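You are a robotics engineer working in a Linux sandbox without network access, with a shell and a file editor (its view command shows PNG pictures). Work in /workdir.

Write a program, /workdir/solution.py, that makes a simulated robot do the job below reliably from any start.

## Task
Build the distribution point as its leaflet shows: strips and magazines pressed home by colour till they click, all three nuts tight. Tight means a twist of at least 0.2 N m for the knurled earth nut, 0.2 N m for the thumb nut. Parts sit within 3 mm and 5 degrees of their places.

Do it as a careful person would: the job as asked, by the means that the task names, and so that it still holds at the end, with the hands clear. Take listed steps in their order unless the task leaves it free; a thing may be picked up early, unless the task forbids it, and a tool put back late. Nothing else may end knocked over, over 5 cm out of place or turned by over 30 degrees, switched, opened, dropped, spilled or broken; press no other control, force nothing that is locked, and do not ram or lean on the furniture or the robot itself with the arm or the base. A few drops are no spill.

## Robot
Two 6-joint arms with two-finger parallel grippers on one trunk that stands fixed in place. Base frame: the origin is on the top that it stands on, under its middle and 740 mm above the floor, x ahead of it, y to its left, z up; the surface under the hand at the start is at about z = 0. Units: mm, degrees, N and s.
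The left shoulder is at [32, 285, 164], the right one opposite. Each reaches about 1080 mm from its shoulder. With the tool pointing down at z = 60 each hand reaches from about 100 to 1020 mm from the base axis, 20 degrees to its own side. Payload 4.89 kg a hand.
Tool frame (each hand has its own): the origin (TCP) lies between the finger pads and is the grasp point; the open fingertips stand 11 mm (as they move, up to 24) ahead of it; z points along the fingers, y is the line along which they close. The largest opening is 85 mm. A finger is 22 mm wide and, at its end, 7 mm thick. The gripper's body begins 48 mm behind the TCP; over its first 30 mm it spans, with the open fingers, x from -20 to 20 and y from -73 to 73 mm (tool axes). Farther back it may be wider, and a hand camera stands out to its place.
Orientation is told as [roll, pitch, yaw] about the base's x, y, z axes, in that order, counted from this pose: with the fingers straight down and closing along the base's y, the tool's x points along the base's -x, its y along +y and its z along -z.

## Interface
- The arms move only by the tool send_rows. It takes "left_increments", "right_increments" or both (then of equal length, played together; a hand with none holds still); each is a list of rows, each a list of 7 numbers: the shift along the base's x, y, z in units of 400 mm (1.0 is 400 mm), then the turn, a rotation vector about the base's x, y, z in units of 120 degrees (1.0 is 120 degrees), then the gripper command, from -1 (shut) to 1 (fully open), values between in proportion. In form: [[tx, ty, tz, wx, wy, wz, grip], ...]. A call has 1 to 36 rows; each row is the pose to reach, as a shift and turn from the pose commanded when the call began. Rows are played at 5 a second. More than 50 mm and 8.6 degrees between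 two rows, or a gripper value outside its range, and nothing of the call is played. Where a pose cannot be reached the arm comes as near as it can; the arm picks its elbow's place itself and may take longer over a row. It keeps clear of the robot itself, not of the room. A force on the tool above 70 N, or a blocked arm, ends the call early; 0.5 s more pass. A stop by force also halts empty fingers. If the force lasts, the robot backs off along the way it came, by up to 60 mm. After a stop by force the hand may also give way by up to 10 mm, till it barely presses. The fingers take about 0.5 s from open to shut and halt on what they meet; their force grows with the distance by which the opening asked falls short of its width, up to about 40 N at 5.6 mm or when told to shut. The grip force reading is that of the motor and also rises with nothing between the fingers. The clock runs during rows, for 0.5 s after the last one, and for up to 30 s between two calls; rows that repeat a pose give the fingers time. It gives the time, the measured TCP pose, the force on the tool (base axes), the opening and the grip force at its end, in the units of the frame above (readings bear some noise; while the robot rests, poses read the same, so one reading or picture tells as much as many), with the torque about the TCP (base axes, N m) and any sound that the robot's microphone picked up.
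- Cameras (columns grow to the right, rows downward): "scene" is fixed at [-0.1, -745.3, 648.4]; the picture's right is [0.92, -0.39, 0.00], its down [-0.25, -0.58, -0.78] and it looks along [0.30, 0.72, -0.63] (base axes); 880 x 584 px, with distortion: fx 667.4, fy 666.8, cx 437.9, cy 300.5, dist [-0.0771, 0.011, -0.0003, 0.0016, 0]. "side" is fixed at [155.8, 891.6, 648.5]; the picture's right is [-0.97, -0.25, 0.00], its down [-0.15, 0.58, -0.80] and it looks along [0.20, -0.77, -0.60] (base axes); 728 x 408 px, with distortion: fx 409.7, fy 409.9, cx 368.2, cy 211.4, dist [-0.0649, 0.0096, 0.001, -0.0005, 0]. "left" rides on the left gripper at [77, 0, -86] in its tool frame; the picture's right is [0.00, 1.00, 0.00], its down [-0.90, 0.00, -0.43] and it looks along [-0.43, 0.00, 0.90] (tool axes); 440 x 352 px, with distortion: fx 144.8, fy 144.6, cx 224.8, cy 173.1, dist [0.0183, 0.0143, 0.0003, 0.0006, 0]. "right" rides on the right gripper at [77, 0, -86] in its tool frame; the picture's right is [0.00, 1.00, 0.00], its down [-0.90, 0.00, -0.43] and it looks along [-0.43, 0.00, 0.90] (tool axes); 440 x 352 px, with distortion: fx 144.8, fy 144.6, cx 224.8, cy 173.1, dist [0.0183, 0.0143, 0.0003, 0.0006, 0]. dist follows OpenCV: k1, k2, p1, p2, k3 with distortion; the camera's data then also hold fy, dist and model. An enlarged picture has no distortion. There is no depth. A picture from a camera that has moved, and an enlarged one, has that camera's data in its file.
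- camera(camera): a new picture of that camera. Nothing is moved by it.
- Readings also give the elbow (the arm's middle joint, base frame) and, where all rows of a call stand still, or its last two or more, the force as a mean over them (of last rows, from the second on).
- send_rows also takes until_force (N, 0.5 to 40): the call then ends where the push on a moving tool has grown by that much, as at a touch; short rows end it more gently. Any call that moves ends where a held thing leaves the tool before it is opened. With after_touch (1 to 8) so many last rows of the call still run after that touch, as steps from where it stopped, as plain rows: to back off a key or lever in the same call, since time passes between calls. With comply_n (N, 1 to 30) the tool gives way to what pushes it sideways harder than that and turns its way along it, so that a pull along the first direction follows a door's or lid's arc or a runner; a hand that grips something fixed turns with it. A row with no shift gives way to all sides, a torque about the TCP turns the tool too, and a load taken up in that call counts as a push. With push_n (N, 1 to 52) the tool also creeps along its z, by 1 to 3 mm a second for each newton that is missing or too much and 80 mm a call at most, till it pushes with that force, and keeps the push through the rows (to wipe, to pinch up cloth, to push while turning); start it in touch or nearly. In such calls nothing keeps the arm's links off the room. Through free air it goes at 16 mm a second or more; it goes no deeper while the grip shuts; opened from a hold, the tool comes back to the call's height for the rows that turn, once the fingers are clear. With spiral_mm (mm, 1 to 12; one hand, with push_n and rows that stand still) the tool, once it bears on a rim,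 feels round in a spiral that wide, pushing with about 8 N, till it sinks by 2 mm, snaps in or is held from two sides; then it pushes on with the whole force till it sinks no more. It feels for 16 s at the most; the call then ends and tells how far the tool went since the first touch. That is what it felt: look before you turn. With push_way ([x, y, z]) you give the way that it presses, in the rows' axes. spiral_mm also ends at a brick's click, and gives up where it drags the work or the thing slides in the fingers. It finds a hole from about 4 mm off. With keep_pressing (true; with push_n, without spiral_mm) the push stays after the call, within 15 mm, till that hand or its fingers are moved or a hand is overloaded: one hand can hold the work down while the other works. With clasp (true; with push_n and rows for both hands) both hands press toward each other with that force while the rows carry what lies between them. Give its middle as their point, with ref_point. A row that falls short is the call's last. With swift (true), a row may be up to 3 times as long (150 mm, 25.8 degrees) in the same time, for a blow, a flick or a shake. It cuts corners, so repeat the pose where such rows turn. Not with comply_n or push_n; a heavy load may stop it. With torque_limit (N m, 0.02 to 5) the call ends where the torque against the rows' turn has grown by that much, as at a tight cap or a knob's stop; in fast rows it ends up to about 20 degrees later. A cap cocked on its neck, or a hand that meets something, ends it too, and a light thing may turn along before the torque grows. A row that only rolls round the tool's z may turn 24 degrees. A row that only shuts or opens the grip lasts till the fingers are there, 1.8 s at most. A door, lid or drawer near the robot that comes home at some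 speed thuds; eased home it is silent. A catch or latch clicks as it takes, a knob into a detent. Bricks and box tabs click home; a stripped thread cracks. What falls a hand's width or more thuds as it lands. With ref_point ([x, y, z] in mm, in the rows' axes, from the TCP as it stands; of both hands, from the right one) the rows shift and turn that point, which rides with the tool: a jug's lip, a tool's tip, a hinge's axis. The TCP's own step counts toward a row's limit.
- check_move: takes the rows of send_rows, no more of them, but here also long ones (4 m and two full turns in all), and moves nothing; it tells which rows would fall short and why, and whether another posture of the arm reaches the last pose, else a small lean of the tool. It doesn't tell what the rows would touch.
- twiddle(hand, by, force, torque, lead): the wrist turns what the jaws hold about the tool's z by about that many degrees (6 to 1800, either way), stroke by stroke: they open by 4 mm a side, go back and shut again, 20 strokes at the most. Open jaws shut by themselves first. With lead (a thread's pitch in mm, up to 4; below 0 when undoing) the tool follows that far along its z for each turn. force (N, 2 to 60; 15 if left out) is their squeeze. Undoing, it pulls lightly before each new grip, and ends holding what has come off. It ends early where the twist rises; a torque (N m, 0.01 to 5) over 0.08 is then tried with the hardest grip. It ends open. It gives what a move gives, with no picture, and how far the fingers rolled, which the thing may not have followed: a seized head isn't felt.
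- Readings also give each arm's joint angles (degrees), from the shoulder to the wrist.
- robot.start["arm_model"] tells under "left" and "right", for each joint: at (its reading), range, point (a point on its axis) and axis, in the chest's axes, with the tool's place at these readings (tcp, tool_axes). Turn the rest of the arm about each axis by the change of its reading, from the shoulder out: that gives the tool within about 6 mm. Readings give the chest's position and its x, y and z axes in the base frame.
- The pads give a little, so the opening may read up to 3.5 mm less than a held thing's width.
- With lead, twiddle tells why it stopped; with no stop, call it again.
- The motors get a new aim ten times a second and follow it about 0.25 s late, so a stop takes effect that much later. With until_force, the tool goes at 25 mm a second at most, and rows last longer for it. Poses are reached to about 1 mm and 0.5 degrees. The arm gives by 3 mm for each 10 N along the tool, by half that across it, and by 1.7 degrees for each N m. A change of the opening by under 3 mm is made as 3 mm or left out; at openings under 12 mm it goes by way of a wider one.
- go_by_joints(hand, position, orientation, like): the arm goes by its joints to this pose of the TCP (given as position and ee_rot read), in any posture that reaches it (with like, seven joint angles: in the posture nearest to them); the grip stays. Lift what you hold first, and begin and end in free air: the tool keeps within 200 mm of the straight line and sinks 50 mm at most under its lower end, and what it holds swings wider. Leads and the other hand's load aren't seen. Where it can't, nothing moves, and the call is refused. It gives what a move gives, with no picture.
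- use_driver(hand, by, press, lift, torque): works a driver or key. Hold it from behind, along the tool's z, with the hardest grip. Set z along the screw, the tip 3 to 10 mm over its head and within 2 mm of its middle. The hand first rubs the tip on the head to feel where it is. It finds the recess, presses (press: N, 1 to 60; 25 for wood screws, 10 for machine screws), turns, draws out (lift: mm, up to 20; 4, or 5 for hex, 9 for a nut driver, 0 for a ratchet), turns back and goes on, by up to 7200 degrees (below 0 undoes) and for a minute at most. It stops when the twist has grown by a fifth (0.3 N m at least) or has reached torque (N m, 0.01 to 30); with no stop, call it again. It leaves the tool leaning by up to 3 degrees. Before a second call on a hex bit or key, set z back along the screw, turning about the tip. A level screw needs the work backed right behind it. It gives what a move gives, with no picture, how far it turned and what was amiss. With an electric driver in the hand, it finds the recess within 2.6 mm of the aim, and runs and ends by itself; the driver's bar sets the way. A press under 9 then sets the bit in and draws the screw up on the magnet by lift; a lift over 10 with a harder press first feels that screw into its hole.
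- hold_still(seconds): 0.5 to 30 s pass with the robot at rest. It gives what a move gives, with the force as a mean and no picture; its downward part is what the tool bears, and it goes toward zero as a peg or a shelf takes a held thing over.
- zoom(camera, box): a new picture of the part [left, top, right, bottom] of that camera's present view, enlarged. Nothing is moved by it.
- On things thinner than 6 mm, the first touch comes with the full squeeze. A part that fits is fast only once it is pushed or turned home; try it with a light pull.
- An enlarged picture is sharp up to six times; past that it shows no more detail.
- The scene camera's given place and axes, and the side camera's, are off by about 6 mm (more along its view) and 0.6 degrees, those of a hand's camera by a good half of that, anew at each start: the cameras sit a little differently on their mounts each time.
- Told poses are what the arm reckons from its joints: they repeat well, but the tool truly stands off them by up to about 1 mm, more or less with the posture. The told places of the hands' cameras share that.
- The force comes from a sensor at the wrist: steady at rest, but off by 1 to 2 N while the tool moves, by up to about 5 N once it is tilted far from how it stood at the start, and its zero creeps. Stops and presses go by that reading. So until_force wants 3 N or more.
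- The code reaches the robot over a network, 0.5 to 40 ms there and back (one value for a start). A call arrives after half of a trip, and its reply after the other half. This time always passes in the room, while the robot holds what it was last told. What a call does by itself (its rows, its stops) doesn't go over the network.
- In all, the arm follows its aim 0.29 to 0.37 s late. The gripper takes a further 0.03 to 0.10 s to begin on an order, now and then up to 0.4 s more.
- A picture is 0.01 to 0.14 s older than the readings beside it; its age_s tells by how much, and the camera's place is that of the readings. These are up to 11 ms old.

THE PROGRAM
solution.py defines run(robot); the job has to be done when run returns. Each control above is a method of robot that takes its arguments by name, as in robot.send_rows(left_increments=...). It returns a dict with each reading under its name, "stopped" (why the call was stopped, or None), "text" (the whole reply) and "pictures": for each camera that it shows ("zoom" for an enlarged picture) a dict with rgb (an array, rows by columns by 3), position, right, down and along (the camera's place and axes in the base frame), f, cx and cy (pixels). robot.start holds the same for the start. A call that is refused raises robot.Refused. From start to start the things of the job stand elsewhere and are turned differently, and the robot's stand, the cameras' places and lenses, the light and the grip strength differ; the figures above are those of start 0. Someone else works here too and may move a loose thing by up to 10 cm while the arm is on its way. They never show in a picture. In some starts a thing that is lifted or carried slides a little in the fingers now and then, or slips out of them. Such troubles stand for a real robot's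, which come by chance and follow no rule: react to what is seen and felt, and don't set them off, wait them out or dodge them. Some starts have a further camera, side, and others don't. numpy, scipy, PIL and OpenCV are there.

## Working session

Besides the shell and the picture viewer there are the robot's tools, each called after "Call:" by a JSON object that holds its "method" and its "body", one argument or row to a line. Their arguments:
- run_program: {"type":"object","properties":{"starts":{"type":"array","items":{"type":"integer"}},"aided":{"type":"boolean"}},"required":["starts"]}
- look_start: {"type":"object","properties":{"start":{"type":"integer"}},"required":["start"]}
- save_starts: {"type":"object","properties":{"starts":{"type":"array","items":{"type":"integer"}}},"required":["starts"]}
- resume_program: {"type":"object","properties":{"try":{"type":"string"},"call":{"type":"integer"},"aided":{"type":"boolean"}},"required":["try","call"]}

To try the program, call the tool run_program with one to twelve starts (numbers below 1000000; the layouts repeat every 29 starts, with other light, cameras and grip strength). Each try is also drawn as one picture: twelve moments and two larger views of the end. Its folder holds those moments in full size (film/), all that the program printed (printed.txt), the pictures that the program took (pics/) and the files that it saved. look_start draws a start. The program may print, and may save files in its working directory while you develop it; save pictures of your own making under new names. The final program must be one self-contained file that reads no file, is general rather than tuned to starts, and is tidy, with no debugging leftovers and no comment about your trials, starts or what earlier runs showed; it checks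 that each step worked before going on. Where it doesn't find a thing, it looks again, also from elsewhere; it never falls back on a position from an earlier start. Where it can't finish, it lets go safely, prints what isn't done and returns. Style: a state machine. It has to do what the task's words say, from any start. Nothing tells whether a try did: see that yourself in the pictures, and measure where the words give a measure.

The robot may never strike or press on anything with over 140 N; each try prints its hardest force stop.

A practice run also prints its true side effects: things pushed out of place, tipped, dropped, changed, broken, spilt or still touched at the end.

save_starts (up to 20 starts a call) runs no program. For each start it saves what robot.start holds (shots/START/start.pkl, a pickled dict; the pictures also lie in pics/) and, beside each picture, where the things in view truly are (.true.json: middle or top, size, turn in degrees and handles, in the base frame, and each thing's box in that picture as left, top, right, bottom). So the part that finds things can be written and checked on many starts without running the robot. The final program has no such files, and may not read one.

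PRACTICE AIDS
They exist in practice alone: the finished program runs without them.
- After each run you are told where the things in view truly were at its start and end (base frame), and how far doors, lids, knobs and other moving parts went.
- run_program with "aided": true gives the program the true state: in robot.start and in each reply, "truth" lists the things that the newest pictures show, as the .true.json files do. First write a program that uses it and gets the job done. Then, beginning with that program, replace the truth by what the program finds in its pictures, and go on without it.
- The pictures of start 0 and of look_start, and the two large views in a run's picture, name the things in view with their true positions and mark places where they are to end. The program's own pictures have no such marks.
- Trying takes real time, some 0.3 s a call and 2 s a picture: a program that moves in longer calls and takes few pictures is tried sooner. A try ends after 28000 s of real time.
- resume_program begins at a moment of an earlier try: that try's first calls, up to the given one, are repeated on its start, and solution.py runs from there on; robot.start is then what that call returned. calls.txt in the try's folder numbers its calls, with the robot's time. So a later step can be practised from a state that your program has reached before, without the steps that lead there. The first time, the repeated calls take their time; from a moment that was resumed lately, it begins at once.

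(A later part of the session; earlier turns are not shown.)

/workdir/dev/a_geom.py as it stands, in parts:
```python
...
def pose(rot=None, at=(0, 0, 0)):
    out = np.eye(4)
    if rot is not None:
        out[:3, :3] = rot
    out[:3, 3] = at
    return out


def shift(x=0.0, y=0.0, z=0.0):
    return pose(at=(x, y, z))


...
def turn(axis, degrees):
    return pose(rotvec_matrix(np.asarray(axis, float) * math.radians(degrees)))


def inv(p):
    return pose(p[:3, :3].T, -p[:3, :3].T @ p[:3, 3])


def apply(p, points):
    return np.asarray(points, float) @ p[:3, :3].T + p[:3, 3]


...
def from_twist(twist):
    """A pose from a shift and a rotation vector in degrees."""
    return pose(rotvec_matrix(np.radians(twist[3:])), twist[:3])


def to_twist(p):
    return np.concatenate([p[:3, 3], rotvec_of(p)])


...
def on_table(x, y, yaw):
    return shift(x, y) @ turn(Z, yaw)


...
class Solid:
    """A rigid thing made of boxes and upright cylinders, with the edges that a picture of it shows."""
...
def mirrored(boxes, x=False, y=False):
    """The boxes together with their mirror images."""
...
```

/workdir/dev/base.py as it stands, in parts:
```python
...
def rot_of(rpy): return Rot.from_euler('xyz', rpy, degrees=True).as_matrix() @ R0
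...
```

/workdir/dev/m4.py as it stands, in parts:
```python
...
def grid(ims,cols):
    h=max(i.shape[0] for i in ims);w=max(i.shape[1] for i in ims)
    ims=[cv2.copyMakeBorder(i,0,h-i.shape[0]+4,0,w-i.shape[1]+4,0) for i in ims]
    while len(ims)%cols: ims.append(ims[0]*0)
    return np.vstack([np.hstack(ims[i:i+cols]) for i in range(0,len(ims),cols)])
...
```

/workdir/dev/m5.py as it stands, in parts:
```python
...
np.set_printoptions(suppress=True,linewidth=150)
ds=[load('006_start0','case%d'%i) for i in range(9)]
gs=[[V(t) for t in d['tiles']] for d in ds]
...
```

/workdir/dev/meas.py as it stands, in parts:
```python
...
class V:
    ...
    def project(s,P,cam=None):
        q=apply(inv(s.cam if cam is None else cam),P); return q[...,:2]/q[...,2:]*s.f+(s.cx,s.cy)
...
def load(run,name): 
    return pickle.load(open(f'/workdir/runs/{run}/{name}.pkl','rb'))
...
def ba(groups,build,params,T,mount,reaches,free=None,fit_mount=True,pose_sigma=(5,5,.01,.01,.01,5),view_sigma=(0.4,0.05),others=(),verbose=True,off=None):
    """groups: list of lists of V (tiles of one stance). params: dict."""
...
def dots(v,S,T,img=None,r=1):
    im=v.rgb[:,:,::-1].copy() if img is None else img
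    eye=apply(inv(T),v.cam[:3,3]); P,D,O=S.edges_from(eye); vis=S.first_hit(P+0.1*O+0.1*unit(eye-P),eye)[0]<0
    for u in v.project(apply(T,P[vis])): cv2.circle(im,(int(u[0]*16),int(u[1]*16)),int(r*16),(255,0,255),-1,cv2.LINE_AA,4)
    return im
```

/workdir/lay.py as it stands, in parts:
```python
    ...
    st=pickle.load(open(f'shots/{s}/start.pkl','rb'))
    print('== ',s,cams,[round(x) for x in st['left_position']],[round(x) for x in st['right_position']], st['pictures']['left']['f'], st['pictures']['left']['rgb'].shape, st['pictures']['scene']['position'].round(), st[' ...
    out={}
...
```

View /workdir/pics/a.png

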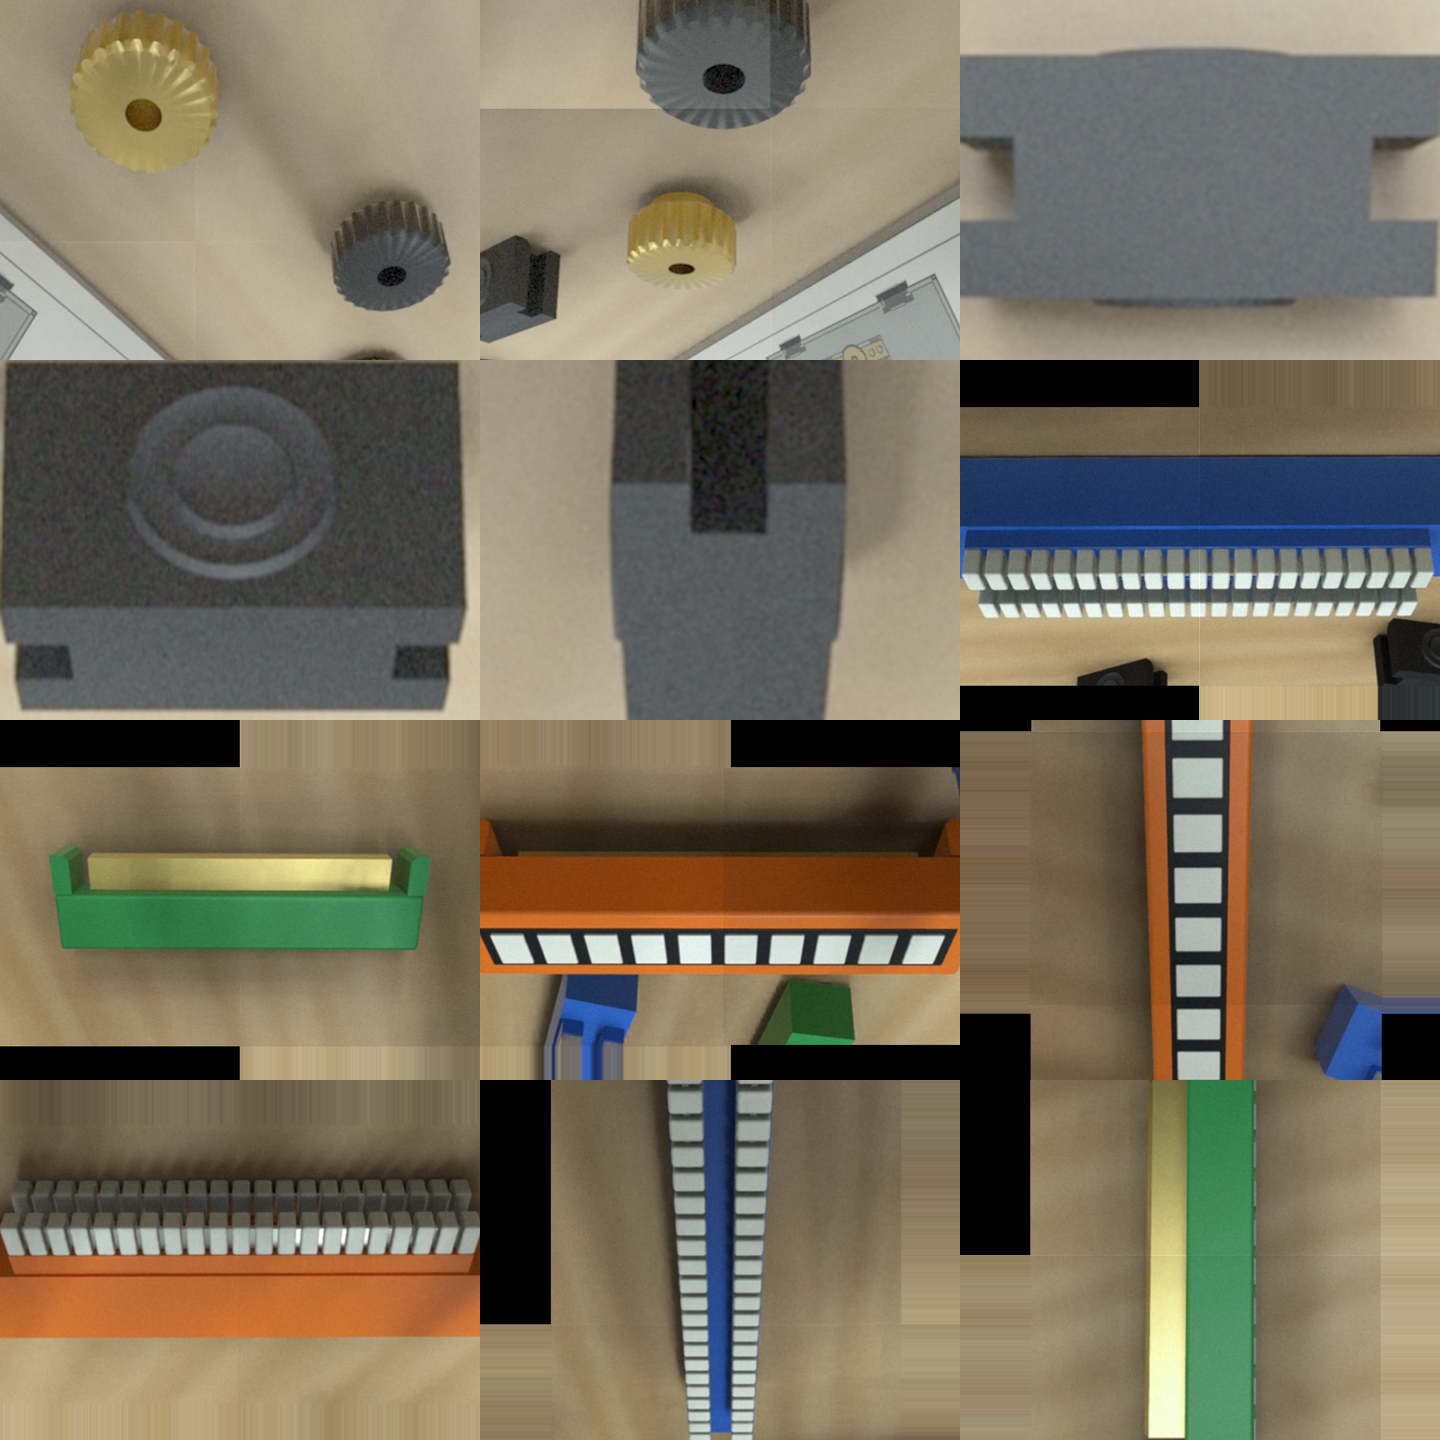

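```bash
cd /workdir/dev; cat > m7.py <<'E'
from meas import *
np.set_printoptions(suppress=True,linewidth=150)
mR=pickle.load(open('calR.pkl','rb')); mL=pickle.load(open('cal1.pkl','rb'))[2]
def strip(L,W,H,rx,r0,r1,rz,tp,tw,t0,t1,tz):
    b=[(-L,L,-W,W,0,H,'c')]+mirrored([(-rx,rx,r0,r1,H-1,rz,'c')],y=True)
    b+=mirrored([((i-9.5)*tp-tw,(i-9.5)*tp+tw,t0,t1,rz-0.01,tz,'w') for i in range(20)],y=True)
    return Solid(b,spacing=1.5)
def mag(L,W,z0,H,lx,bx,bw,bz,px,pw,pz,wp,ww,wy,wz):
    b=[(-L,L,-W,W,z0,H,'c')]+mirrored([(lx,L,-W,W,0,z0+1,'c')],x=True)+[(-bx,bx,-bw,bw,bz,z0+1,'b'),(-px,px,-pw,pw,H-1,pz,'k')]
    b+=[((i-4.5)*wp-ww,(i-4.5)*wp+ww,-wy,wy,H-1,wz,'w') for i in range(10)]
    return Solid(b,spacing=1.5)
def grom(L,g,W,H,c):
    return Solid(mirrored([(-L,L,g,W,0,H,'k')],y=True)+[(-c,c,-g-1,g+1,0,H,'k')],spacing=1)
def bar(L,W,H,hr,s0,s1,sr):
    return Solid([(-L,L,-W,W,0,H,'b')],rings=[(0,0,H,hr)]+[(s*x,0,H,sr) for s in(1,-1) for x in (s0,s1)],spacing=1)
def nut(R,z0,H,r,hr):
    return Solid([],[(0,0,R,z0,H,'k'),(0,0,r,0,z0+1,'k')],rings=[(0,0,H,hr)],spacing=1)
def cover(L,W,t,rz,H,hx,hy,hz,px,r0,r1):
    b=mirrored([(L-t,L,-W,W,0,rz,'k')],x=True)+mirrored([(-L,L,W-t,W,0,rz,'k')],y=True)+mirrored([(L-t,L,W-t,W,0,H,'k')],x=True,y=True)+[(-hx,hx,-hy,hy,H,hz,'h')]
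    return Solid(b,rings=[(s*px,0,H,r) for s in (1,-1) for r in (r0,r1)],spacing=2)
def lying(x,y,yaw,w,h,s): return on_table(x,y,yaw)@shift(0,0,w/2)@turn(X,90*s)@shift(0,0,-h/2)
jobs={
 'strip':(strip,dict(L=62,W=10,H=20,rx=51,r0=3,r1=9,rz=25,tp=5.1,tw=2,t0=3,t1=9,tz=32),on_table(329,-95,-98),mR,range(3)),
 'mag':(mag,dict(L=58,W=11,z0=11,H=27,lx=52,bx=48,bw=2,bz=1,px=51,pw=6.5,pz=27.2,wp=10,ww=3.7,wy=5,wz=28),on_table(295,-198,12),mR,range(3)),
 'maglie':(mag,dict(L=58,W=11,z0=11,H=27,lx=52,bx=48,bw=2,bz=1,px=51,pw=6.5,pz=27.2,wp=10,ww=3.7,wy=5,wz=28),lying(250,-378,160,22,28,1),mR,range(3)),
 'grom':(grom,dict(L=16,g=2.3,W=6.3,H=19,c=11.7),on_table(428,-139,-69),mR,range(3)),
 'bar':(bar,dict(L=36,W=7,H=11,hr=4,s0=21,s1=30,sr=3),on_table(351,-311,-60),mR,range(3)),
 'nut':(nut,dict(R=13,z0=4,H=16,r=8,hr=3),on_table(445,23,0),mR,range(3)),
 'cover':(cover,dict(L=106,W=94,t=3,rz=5,H=56,hx=35,hy=7,hz=76,px=87,r0=4.5,r1=10),on_table(280,391,147),mL,range(5)),
}
if __name__=='__main__':
  ims=[]
  for n in sys.argv[1:]:
    b,p,T,m,idx=jobs[n]; print('==',n)
    ds=[load('007_start0',n+str(i)) for i in idx]; gs=[[V(t) for t in d['tiles']] for d in ds]
    ps=(1,1,.1,.05,.05,1) if 'lie' not in n else (1,.1,1,.05,1,.05)
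    p,T,m,off=ba(gs,b,p,T,m,[10,8,6,5,4,3,2,2],fit_mount=False,pose_sigma=ps,view_sigma=(0.15,0.02))
    for k in (1,2):
        v=V(ds[k]); v.cam=gs[k][0].cam; S=b(**p); u=v.project(apply(T,S.corners)); lo=np.maximum(u.min(0)-10,0).astype(int); hi=(u.max(0)+10).astype(int)
        im=dots(v,S,T,r=0.6)[lo[1]:hi[1],lo[0]:hi[0]]
        if im.shape[0]>im.shape[1]: im=np.rot90(im)
        kk=min(750/im.shape[1],330/im.shape[0]); im=cv2.resize(im,None,fx=kk,fy=kk,interpolation=cv2.INTER_CUBIC)
        ims.append(cv2.copyMakeBorder(im,0,332-im.shape[0],0,752-im.shape[1],0))
  cv2.imwrite('../pics/a.png',np.vstack([np.hstack(ims[i:i+2]) for i in range(0,len(ims),2)]))
E
python3 m7.py grom bar nut; python3 m7.py strip mag maglie cover
```

```text
== grom
n 546 median px 0.195 inliers 0.9
L=15.90 g=2.60 W=7.47 H=19.23 c=11.57
pose [ 428.59 -139.34    0.08   -0.      0.02  -69.4 ] mount [ 0.456  2.128 -2.712  0.034  0.074  0.249]
== bar
n 1005 median px 0.339 inliers 0.74
L=35.62 W=6.83 H=12.19 hr=3.79 s0=20.98 s1=30.01 sr=2.94
pose [ 351.11 -311.12    0.1    -0.      0.02  -60.02] mount [ 0.456  2.128 -2.712  0.034  0.074  0.249]
== nut
n 445 median px 0.533 inliers 0.58
R=13.12 z0=5.35(0.1) H=14.94(0.1) r=7.98(0.1) hr=3.31
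pose [444.6   23.39   0.02   0.    -0.    -0.  ] mount [ 0.456  2.128 -2.712  0.034  0.074  0.249]
== strip
n 3079 median px 0.296 inliers 0.76
L=62.10 W=10.01 H=19.73 rx=51.96 r0=3.01 r1=9.02 rz=24.56 tp=5.02 tw=0.60 t0=2.94 t1=8.84 tz=31.32
pose [329.06 -95.29  -0.1    0.02   0.1  -98.17] mount [ 0.456  2.128 -2.712  0.034  0.074  0.249]
== mag
n 1921 median px 0.183 inliers 0.87
L=57.67 W=10.90 z0=10.08(0.1) H=27.54(0.1) lx=52.89 bx=48.33(3.0) bw=2.04(2.1) bz=1.09(2.1) px=50.85 pw=6.42 pz=28.05(0.1) wp=10.39 ww=3.75 wy=5.13 wz=28.83(0.1)
pose [ 295.31 -198.55    0.02    0.02    0.04   11.82] mount [ 0.456  2.128 -2.712  0.034  0.074  0.249]
== maglie
n 1285 median px 0.17 inliers 0.89
L=57.29 W=12.30(0.2) z0=11.00 H=27.69 lx=53.08 bx=47.61 bw=5.10(0.2) bz=1.68 px=48.45(0.8) pw=9.37(1.4) pz=27.89 wp=9.56 ww=3.59 wy=8.40(0.6) wz=27.96
pose [ 245.16 -391.82   10.93   21.01  116.11  116.09] mount [ 0.456  2.128 -2.712  0.034  0.074  0.249]
== cover
n 1103 median px 0.212 inliers 0.81
L=102.84(3.0) W=90.81(3.0) t=0.01(3.0) rz=7.75(3.0) H=53.10(0.2) hx=34.45 hy=6.68 hz=73.37(0.2) px=87.21 r0=3.90 r1=9.36
pose [279.42 390.39   0.     0.04   0.03 147.36] mount [-3.005 -2.621 -6.428 -0.009  0.165  0.097]
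```

View /workdir/pics/a.png

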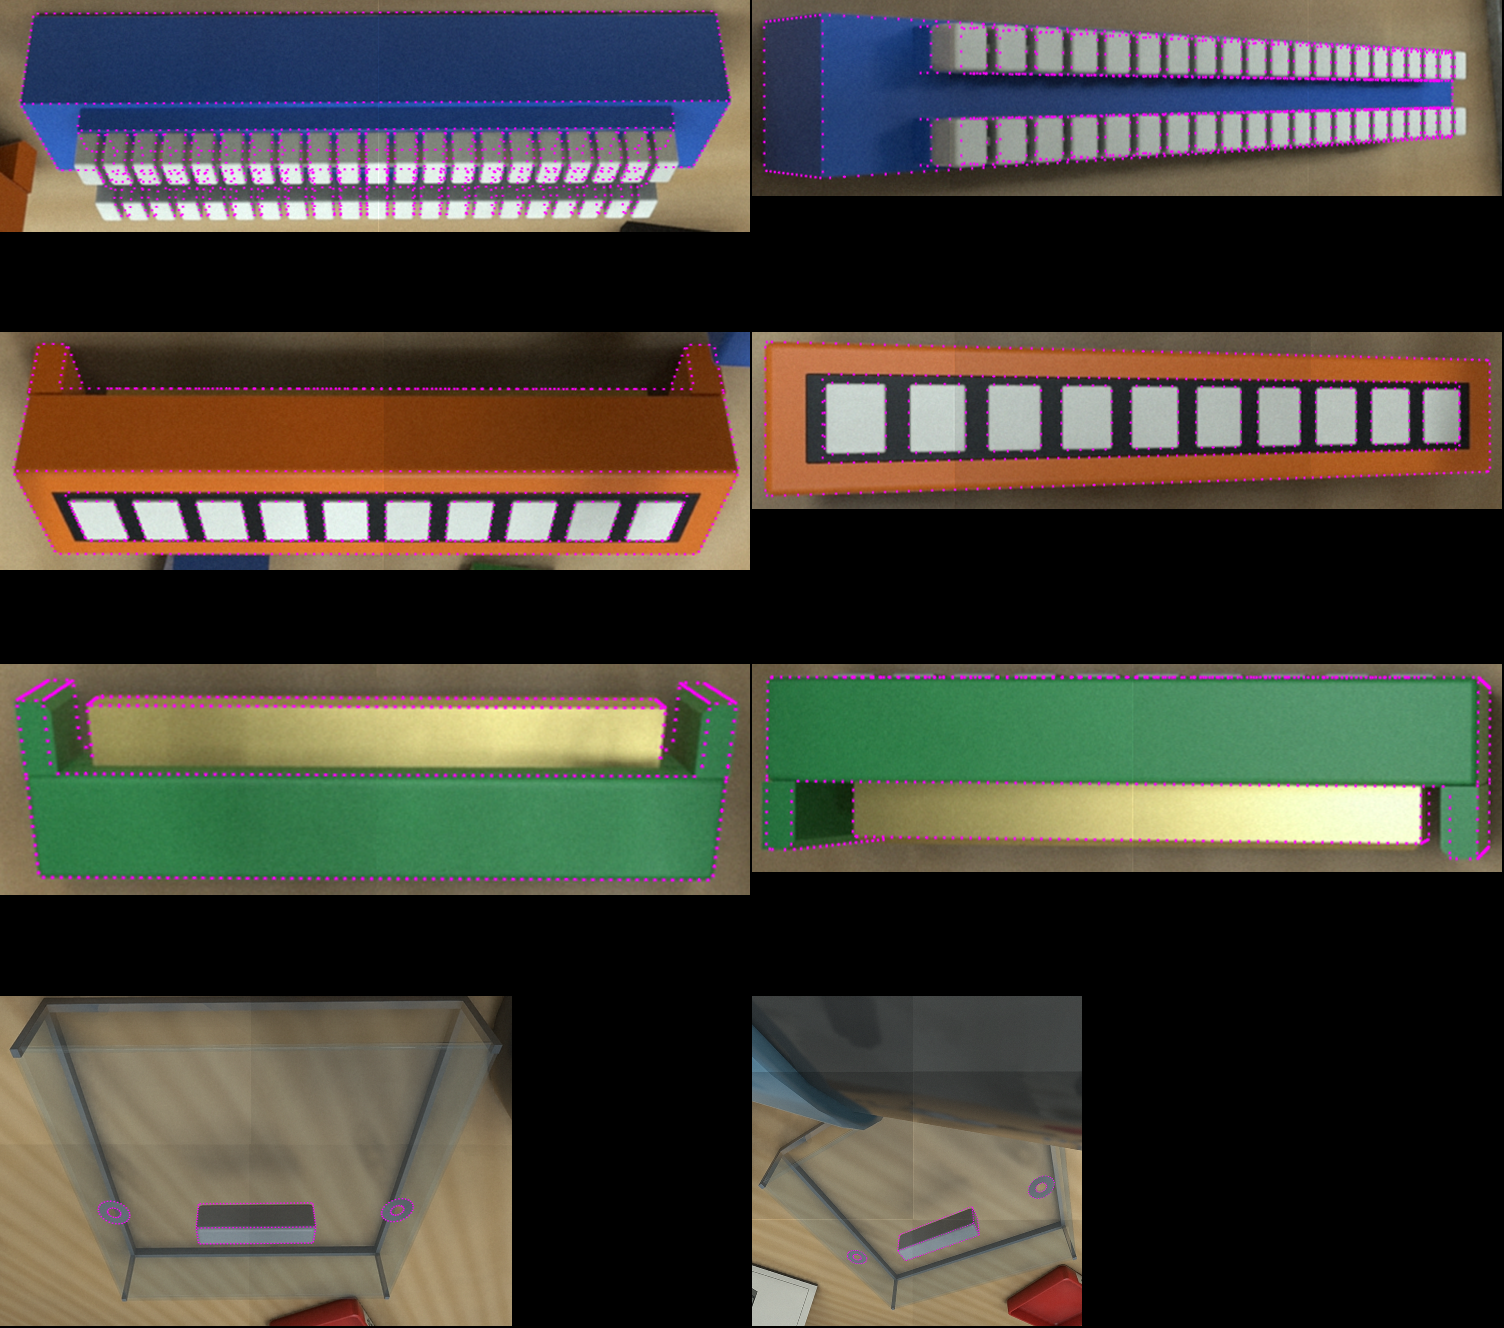

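```bash
cd /workdir/dev; cat > m8.py <<'E'
from m7 import *
from m4 import grid
def go(n,upd,free,reach=[5,4,3,2,2],ps=(1,1,.1,.05,.05,1),T=None):
    b,p,T0,m,idx=jobs[n]; p={**p,**upd}; print('==',n); T=T0 if T is None else T
    if n=='cover': idx=[0,1,3,4]
    ds=[load('007_start0',n+str(i)) for i in idx]; gs=[[V(t) for t in d['tiles']] for d in ds]
    p,T,m,off=ba(gs,b,p,T,m,[8,5,3],free=[],fit_mount=False,pose_sigma=ps,view_sigma=(0.15,0.02),verbose=False)
    p,T,m,off=ba(gs,b,p,T,m,reach,free=free,fit_mount=False,pose_sigma=ps,view_sigma=(0.15,0.02))
    vs=[V(d) for d in ds]
    for v,g in zip(vs,gs): v.cam=g[0].cam
    return vs,T
def plane(v,T,o,a,b,ra,rb,res=0.1):
    import m4; m4.T=T; return m4.plane(v,o,a,b,ra,rb,res)
vs,T=go('strip',dict(rx=52,tp=5.2,tw=1.9,tz=31.5),'L W H rx r0 r1 rz tp tw t0 t1 tz'.split(),[3,2,2])
vs,T=go('mag',dict(px=53.5,wp=10.4,lx=53,H=27.5,pz=27.7,wz=28.2,bx=48,bw=2.7,bz=1.5),'L W z0 H lx px pw pz wp ww wy wz'.split(),[3,2,2])
vs,T=go('maglie',dict(px=53.5,wp=10.4,lx=53,H=27.5,pz=27.7,wz=28.2,bx=48,bw=2.7,bz=1.5),'L z0 H lx bx bw bz'.split(),[4,3,2,2],ps=(1,.1,1,.05,1,.05))
ims=[plane(vs[0],T,(0,11,0),X,Z,(25,65),(-5,33)),plane(vs[1],T,(0,2.7,0),X,Z,(25,65),(-5,33))]
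vs,T=go('cover',dict(H=53,hz=73.4,hx=34.5,hy=6.7,r0=4,r1=9.4,t=4,rz=5),'H hx hy hz px r0 r1'.split(),[3,2,2])
for v in vs: print(apply(inv(T),v.cam[:3,3]).round())
ims+=[plane(vs[1],T,(0,94,0),X,Z,(50,115),(-5,60),.16),plane(vs[1],T,(0,7,0),X,Z,(-10,55),(30,85),.16),plane(vs[0],T,(0,0,53),X,Y,(50,115),(-30,30),.16),plane(vs[0],T,(0,0,0),X,Y,(55,120),(45,110),.16)]
cv2.imwrite('../pics/a.png',grid(ims,3))
E
python3 m8.py
```

```text
== strip
n 2914 median px 0.427 inliers 0.67
L=62.45 W=9.99 H=19.68 rx=52.11 r0=3.03 r1=9.01 rz=24.52 tp=5.16 tw=1.74 t0=2.94 t1=9.04 tz=31.43
pose [328.93 -94.71   0.01   0.05   0.05 -98.18] mount [ 0.456  2.128 -2.712  0.034  0.074  0.249]
== mag
n 1943 median px 0.179 inliers 0.88
L=57.75 W=10.94 z0=9.87 H=27.21 lx=52.82 px=52.95 pw=6.43 pz=27.82 wp=10.39 ww=3.75 wy=5.14 wz=28.60
pose [ 295.31 -198.53    0.12    0.01    0.04   11.82] mount [ 0.456  2.128 -2.712  0.034  0.074  0.249]
== maglie
n 1131 median px 0.205 inliers 0.82
L=57.62 z0=10.98 H=27.77 lx=52.31 bx=47.81 bw=3.84(0.1) bz=1.62
pose [ 245.01 -391.72   11.08   21.03  116.09  116.11] mount [ 0.456  2.128 -2.712  0.034  0.074  0.249]
== cover
n 5473 median px 0.593 inliers 0.54
H=53.36 hx=34.45 hy=6.66 hz=73.19 px=86.82 r0=3.87 r1=9.28
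pose [279.82 390.57   0.46  -0.14  -0.06 147.37] mount [-3.005 -2.621 -6.428 -0.009  0.165  0.097]
[ 41.  29. 331.]
[ -2. 182. 249.]
[-105.  -64.  286.]
[  72. -166.  249.]
```

View /workdir/pics/a.png

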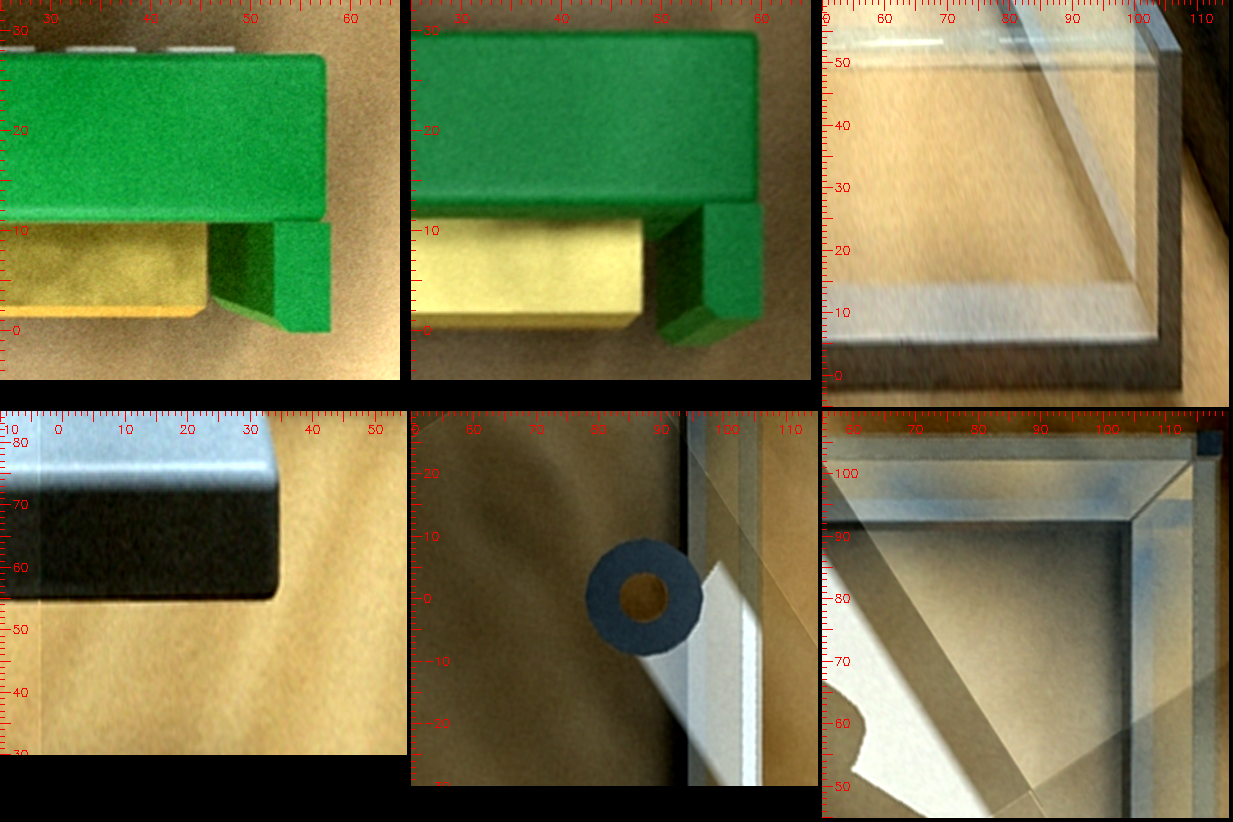

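```bash
cd /workdir/dev; cat > m9.py <<'E'
src=open('m8.py').read(); exec(src[:src.index("vs,T=go('strip'")])
def cover(L,W,t,rz,H,hx,hy,hz,px,r0,r1,pz):
    b=mirrored([(L-t,L,-W,W,0,rz,'k')],x=True)+mirrored([(-L,L,W-t,W,0,rz,'k')],y=True)+mirrored([(L-t,L,W-t,W,0,pz,'k')],x=True,y=True)+[(-hx,hx,-hy,hy,H,hz,'h')]
    return Solid(b,rings=[(s*px,0,H,r) for s in (1,-1) for r in (r0,r1)],spacing=2)
jobs['cover']=(cover,)+jobs['cover'][1:]
vs,T=go('cover',dict(L=106.5,W=94.5,H=53.8,hz=74.5,hx=34.5,hy=6.7,r0=3.9,r1=9.4,t=3.6,rz=7,pz=53),'L W t rz pz H hx hy hz px r0 r1'.split(),[3,2,2,2])
# fingers
ims=[]
for n in ['fing+10','fing+3','fing-2','fing-5']:
    d=load('006_start0',n); v=V(d); r=d['reading']; 
    from base import rot_of
    T=pose(rot_of(r['left_ee_rot']),r['left_position']); print('mount told',to_twist(inv(T)@v.told).round(2), r['left_width'])
    v.cam=v.told@from_twist(mL); w=r['left_width']/2
    tip=11+math.sqrt(57.5**2-(w-5.7)**2)-44
    ims.append(plane(v,T,(11,0,0),Y,-Z,(w-8,w+22),(-30,25)))
    print(tip)
    ims.append(plane(v,T,(11,0,0),Y,-Z,(-w-22,-w+8),(-30,25)))
cv2.imwrite('../pics/a.png',grid(ims[:2]+ims[-2:],4))
E
python3 m9.py
```

```text
== cover
n 6811 median px 0.128 inliers 0.92
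L=106.26 W=94.23 t=3.45 rz=7.89 pz=54.14(0.1) H=54.15 hx=34.41 hy=6.69 hz=74.34 px=87.01 r0=3.89 r1=9.33
pose [279.44 390.38  -0.42   0.03  -0.06 147.36] mount [-3.005 -2.621 -6.428 -0.009  0.165  0.097]
mount told [ 77.15  -0.17 -85.17 -19.97 -19.95  88.41] 85.3
11.056185717785425
mount told [ 77.15  -0.17 -85.27 -19.97 -19.95  88.41] 55.2
20.166154647482273
mount told [ 77.35  -0.67 -85.27 -19.97 -19.95  88.41] 34.4
23.338264084013105
mount told [ 77.35  -0.67 -85.37 -19.98 -19.96  88.41] 21.2
24.29083696368906
```

View /workdir/pics/a.png

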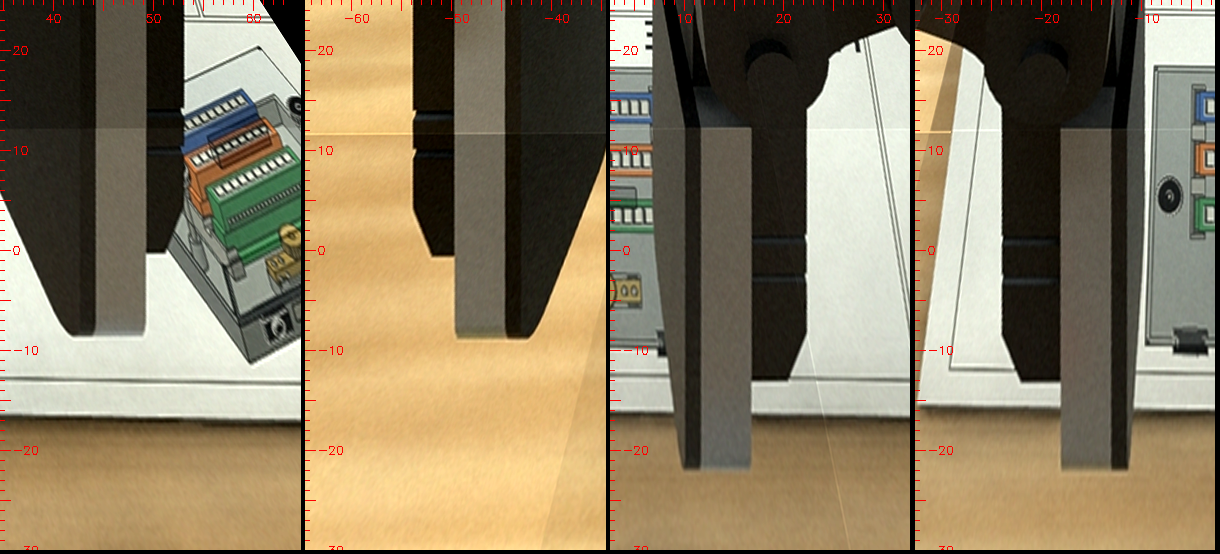

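```bash
cd /workdir/dev; cat > m10.py <<'E'
from meas import *
from base import rot_of
np.set_printoptions(suppress=True,linewidth=150)
ref=None
for n in ['fing+10','fing+3','fing-2','fing-5','fing-10']:
    d=load('006_start0',n); r=d['reading']
    g=cv2.cvtColor(d['tiles'][1]['rgb'],cv2.COLOR_RGB2GRAY).astype(np.float32)[:170]
    if ref is None: ref=g
    print(r['left_position'],r['left_ee_rot'],[t['position'].tolist() for t in d['tiles'][:3]],d['tiles'][1]['along'],d['tiles'][1]['cx'],d['tiles'][1]['cy'],np.round(cv2.phaseCorrelate(ref,g)[0],2))
for run,side,names in [('006_start0','left',['case%d'%i for i in range(9)]),('007_start0','right',['case0','case1','case2','case3','strip0','strip1','strip2','bar0','bar1','bar2'])]:
  for n in names:
    d=load(run,n); r=d['reading']; v=V(d); T=pose(rot_of(r[side+'_ee_rot']),r[side+'_position'])
    print(side,to_twist(inv(T@pose(np.array([[0,-.9028,-.43],[1,0,0],[0,-.43,.9028]]),(77,0,-86)))@v.told).round(2), (inv(T)@v.told)[:3,3].round(2), np.ptp([t['position'] for t in d['tiles']],axis=0).round(2))
E
python3 m10.py
```

```text
[349.6, -0.3, 249.5] [0.2, 0.1, -0.2] [[272.6, -0.5, 334.8], [272.6, -0.5, 334.8], [272.6, -0.5, 334.8]] [ 0.4282  0.0018 -0.9037] 239.4 72.0 [-0.  0.]
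[349.6, -0.3, 249.4] [0.2, 0.1, -0.2] [[272.6, -0.5, 334.8], [272.6, -0.5, 334.8], [272.6, -0.5, 334.8]] [ 0.4282  0.0018 -0.9037] 239.4 72.0 [0.01 0.03]
[349.8, -0.1, 249.8] [0.2, 0.1, -0.2] [[272.6, -0.8, 335.2], [272.6, -0.8, 335.2], [272.6, -0.8, 335.2]] [ 0.4282  0.0018 -0.9036] 236.6 72.0 [-2.89 -0.56]
[349.8, -0.1, 249.7] [0.2, 0.1, -0.2] [[272.6, -0.8, 335.2], [272.6, -0.8, 335.2], [272.6, -0.8, 335.2]] [ 0.4283  0.0018 -0.9036] 236.6 72.0 [-2.87 -0.57]
[349.8, -0.1, 249.7] [0.2, 0.1, -0.2] [[272.6, -0.8, 335.1], [272.6, -0.8, 335.1], [272.6, -0.8, 335.1]] [ 0.4282  0.0018 -0.9036] 236.6 72.0 [-2.86 -0.46]
left [-0.47 -0.61  0.82 -0.02 -0.01  0.01] [ 77.2   -0.47 -85.  ] [0.  0.1 0. ]
left [-0.4  -0.49  0.29  0.01 -0.02  0.04] [ 77.32  -0.4  -85.52] [0.  0.  0.1]
left [ 0.01 -0.89  0.24 -0.05  0.05  0.06] [ 77.71   0.01 -85.4 ] [0.1 0.1 0. ]
left [ 0.12 -0.5   0.47 -0.02  0.08  0.01] [ 77.25   0.12 -85.37] [0.1 0.  0. ]
left [ 0.54 -0.88 -0.18 -0.09  0.04  0.03] [ 77.87   0.54 -85.78] [0. 0. 0.]
left [-0.47 -0.08  1.09  0.01  0.01 -0.01] [ 76.6   -0.47 -84.98] [0. 0. 0.]
left [-0.39 -0.13  1.34 -0.02  0.03 -0.04] [ 76.54  -0.39 -84.73] [0. 0. 0.]
left [-0.05  0.36  1.09  0.02 -0.08 -0.03] [ 76.21  -0.05 -85.17] [0. 0. 0.]
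left [ 0.02  0.38  0.99 -0.03 -0.06 -0.07] [ 76.23   0.02 -85.27] [0.  0.1 0.1]
right [-0.6   0.71 -0.33  0.06  0.07  0.03] [ 76.5  -0.6 -86.6] [0. 0. 0.]
right [-0.2   0.62 -0.15  0.05  0.09  0.03] [ 76.5  -0.2 -86.4] [0.1 0.  0.1]
right [-0.2   0.3  -0.61 -0.08  0.12 -0.01] [ 76.99  -0.2  -86.68] [0. 0. 0.]
right [ 0.28  0.84 -0.03  0.04 -0.01 -0.02] [ 76.25   0.28 -86.39] [0.  0.  0.1]
right [-0.48  0.49  0.01 -0.    0.03 -0.05] [ 76.55  -0.48 -86.2 ] [0.  0.  0.1]
right [-0.49  0.53 -0.13  0.01  0.05  0.03] [ 76.58  -0.49 -86.35] [0. 0. 0.]
right [-0.41  0.29 -0.68 -0.04  0.05 -0.01] [ 77.03  -0.41 -86.74] [0. 0. 0.]
right [-0.6   0.54 -0.52  0.03  0.1   0.04] [ 76.73  -0.6  -86.7 ] [0. 0. 0.]
right [-0.26 -0.17 -0.45 -0.02  0.01 -0.06] [ 77.35  -0.26 -86.33] [0. 0. 0.]
right [ 0.18  0.84 -0.23  0.   -0.03 -0.  ] [ 76.34   0.18 -86.57] [0. 0. 0.]
```

```bash
cd /workdir; python3 - <<'E'
import cv2,numpy as np,pickle
ims=[]
for s,c in [(9,'scene'),(24,'scene'),(6,'scene'),(13,'scene'),(27,'scene'),(8,'scene')]:
    st=pickle.load(open(f'shots/{s}/start.pkl','rb')); print(s,st['pictures']['scene']['position'],st['pictures']['side']['position'])
    ims.append(cv2.resize(cv2.imread(f'shots/{s}/pics/000_{c}.png'),(540,358),interpolation=cv2.INTER_AREA))
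for f in ['runs/007_start0/film/'+x for x in sorted(__import__('os').listdir('runs/007_start0/film'))[1:8:3]]:
    ims.append(cv2.resize(cv2.imread(f),(540,358),interpolation=cv2.INTER_AREA))
cv2.imwrite('pics/a.png',np.vstack([np.hstack(ims[i:i+3]) for i in range(0,9,3)]))
E
```

```text
9 [-331.8 -742.9 1594.7] [ 152.1 -531.9  985.9]
24 [   38.4 -1192.7  1382.5] [  49.2  232.8 1105.3]
6 [ -341.2 -1040.1   882.7] [289.6 738.4 699. ]
13 [ -221.5 -1054.7  1387.1] [ -75.1  260.4 1070.9]
27 [ 197.9 1167.6  892.1] [ -461.1 -1354.9  1098. ]
8 [ -92.   315.2 1452.9] [ 134.2 -859.5 1194.8]
```

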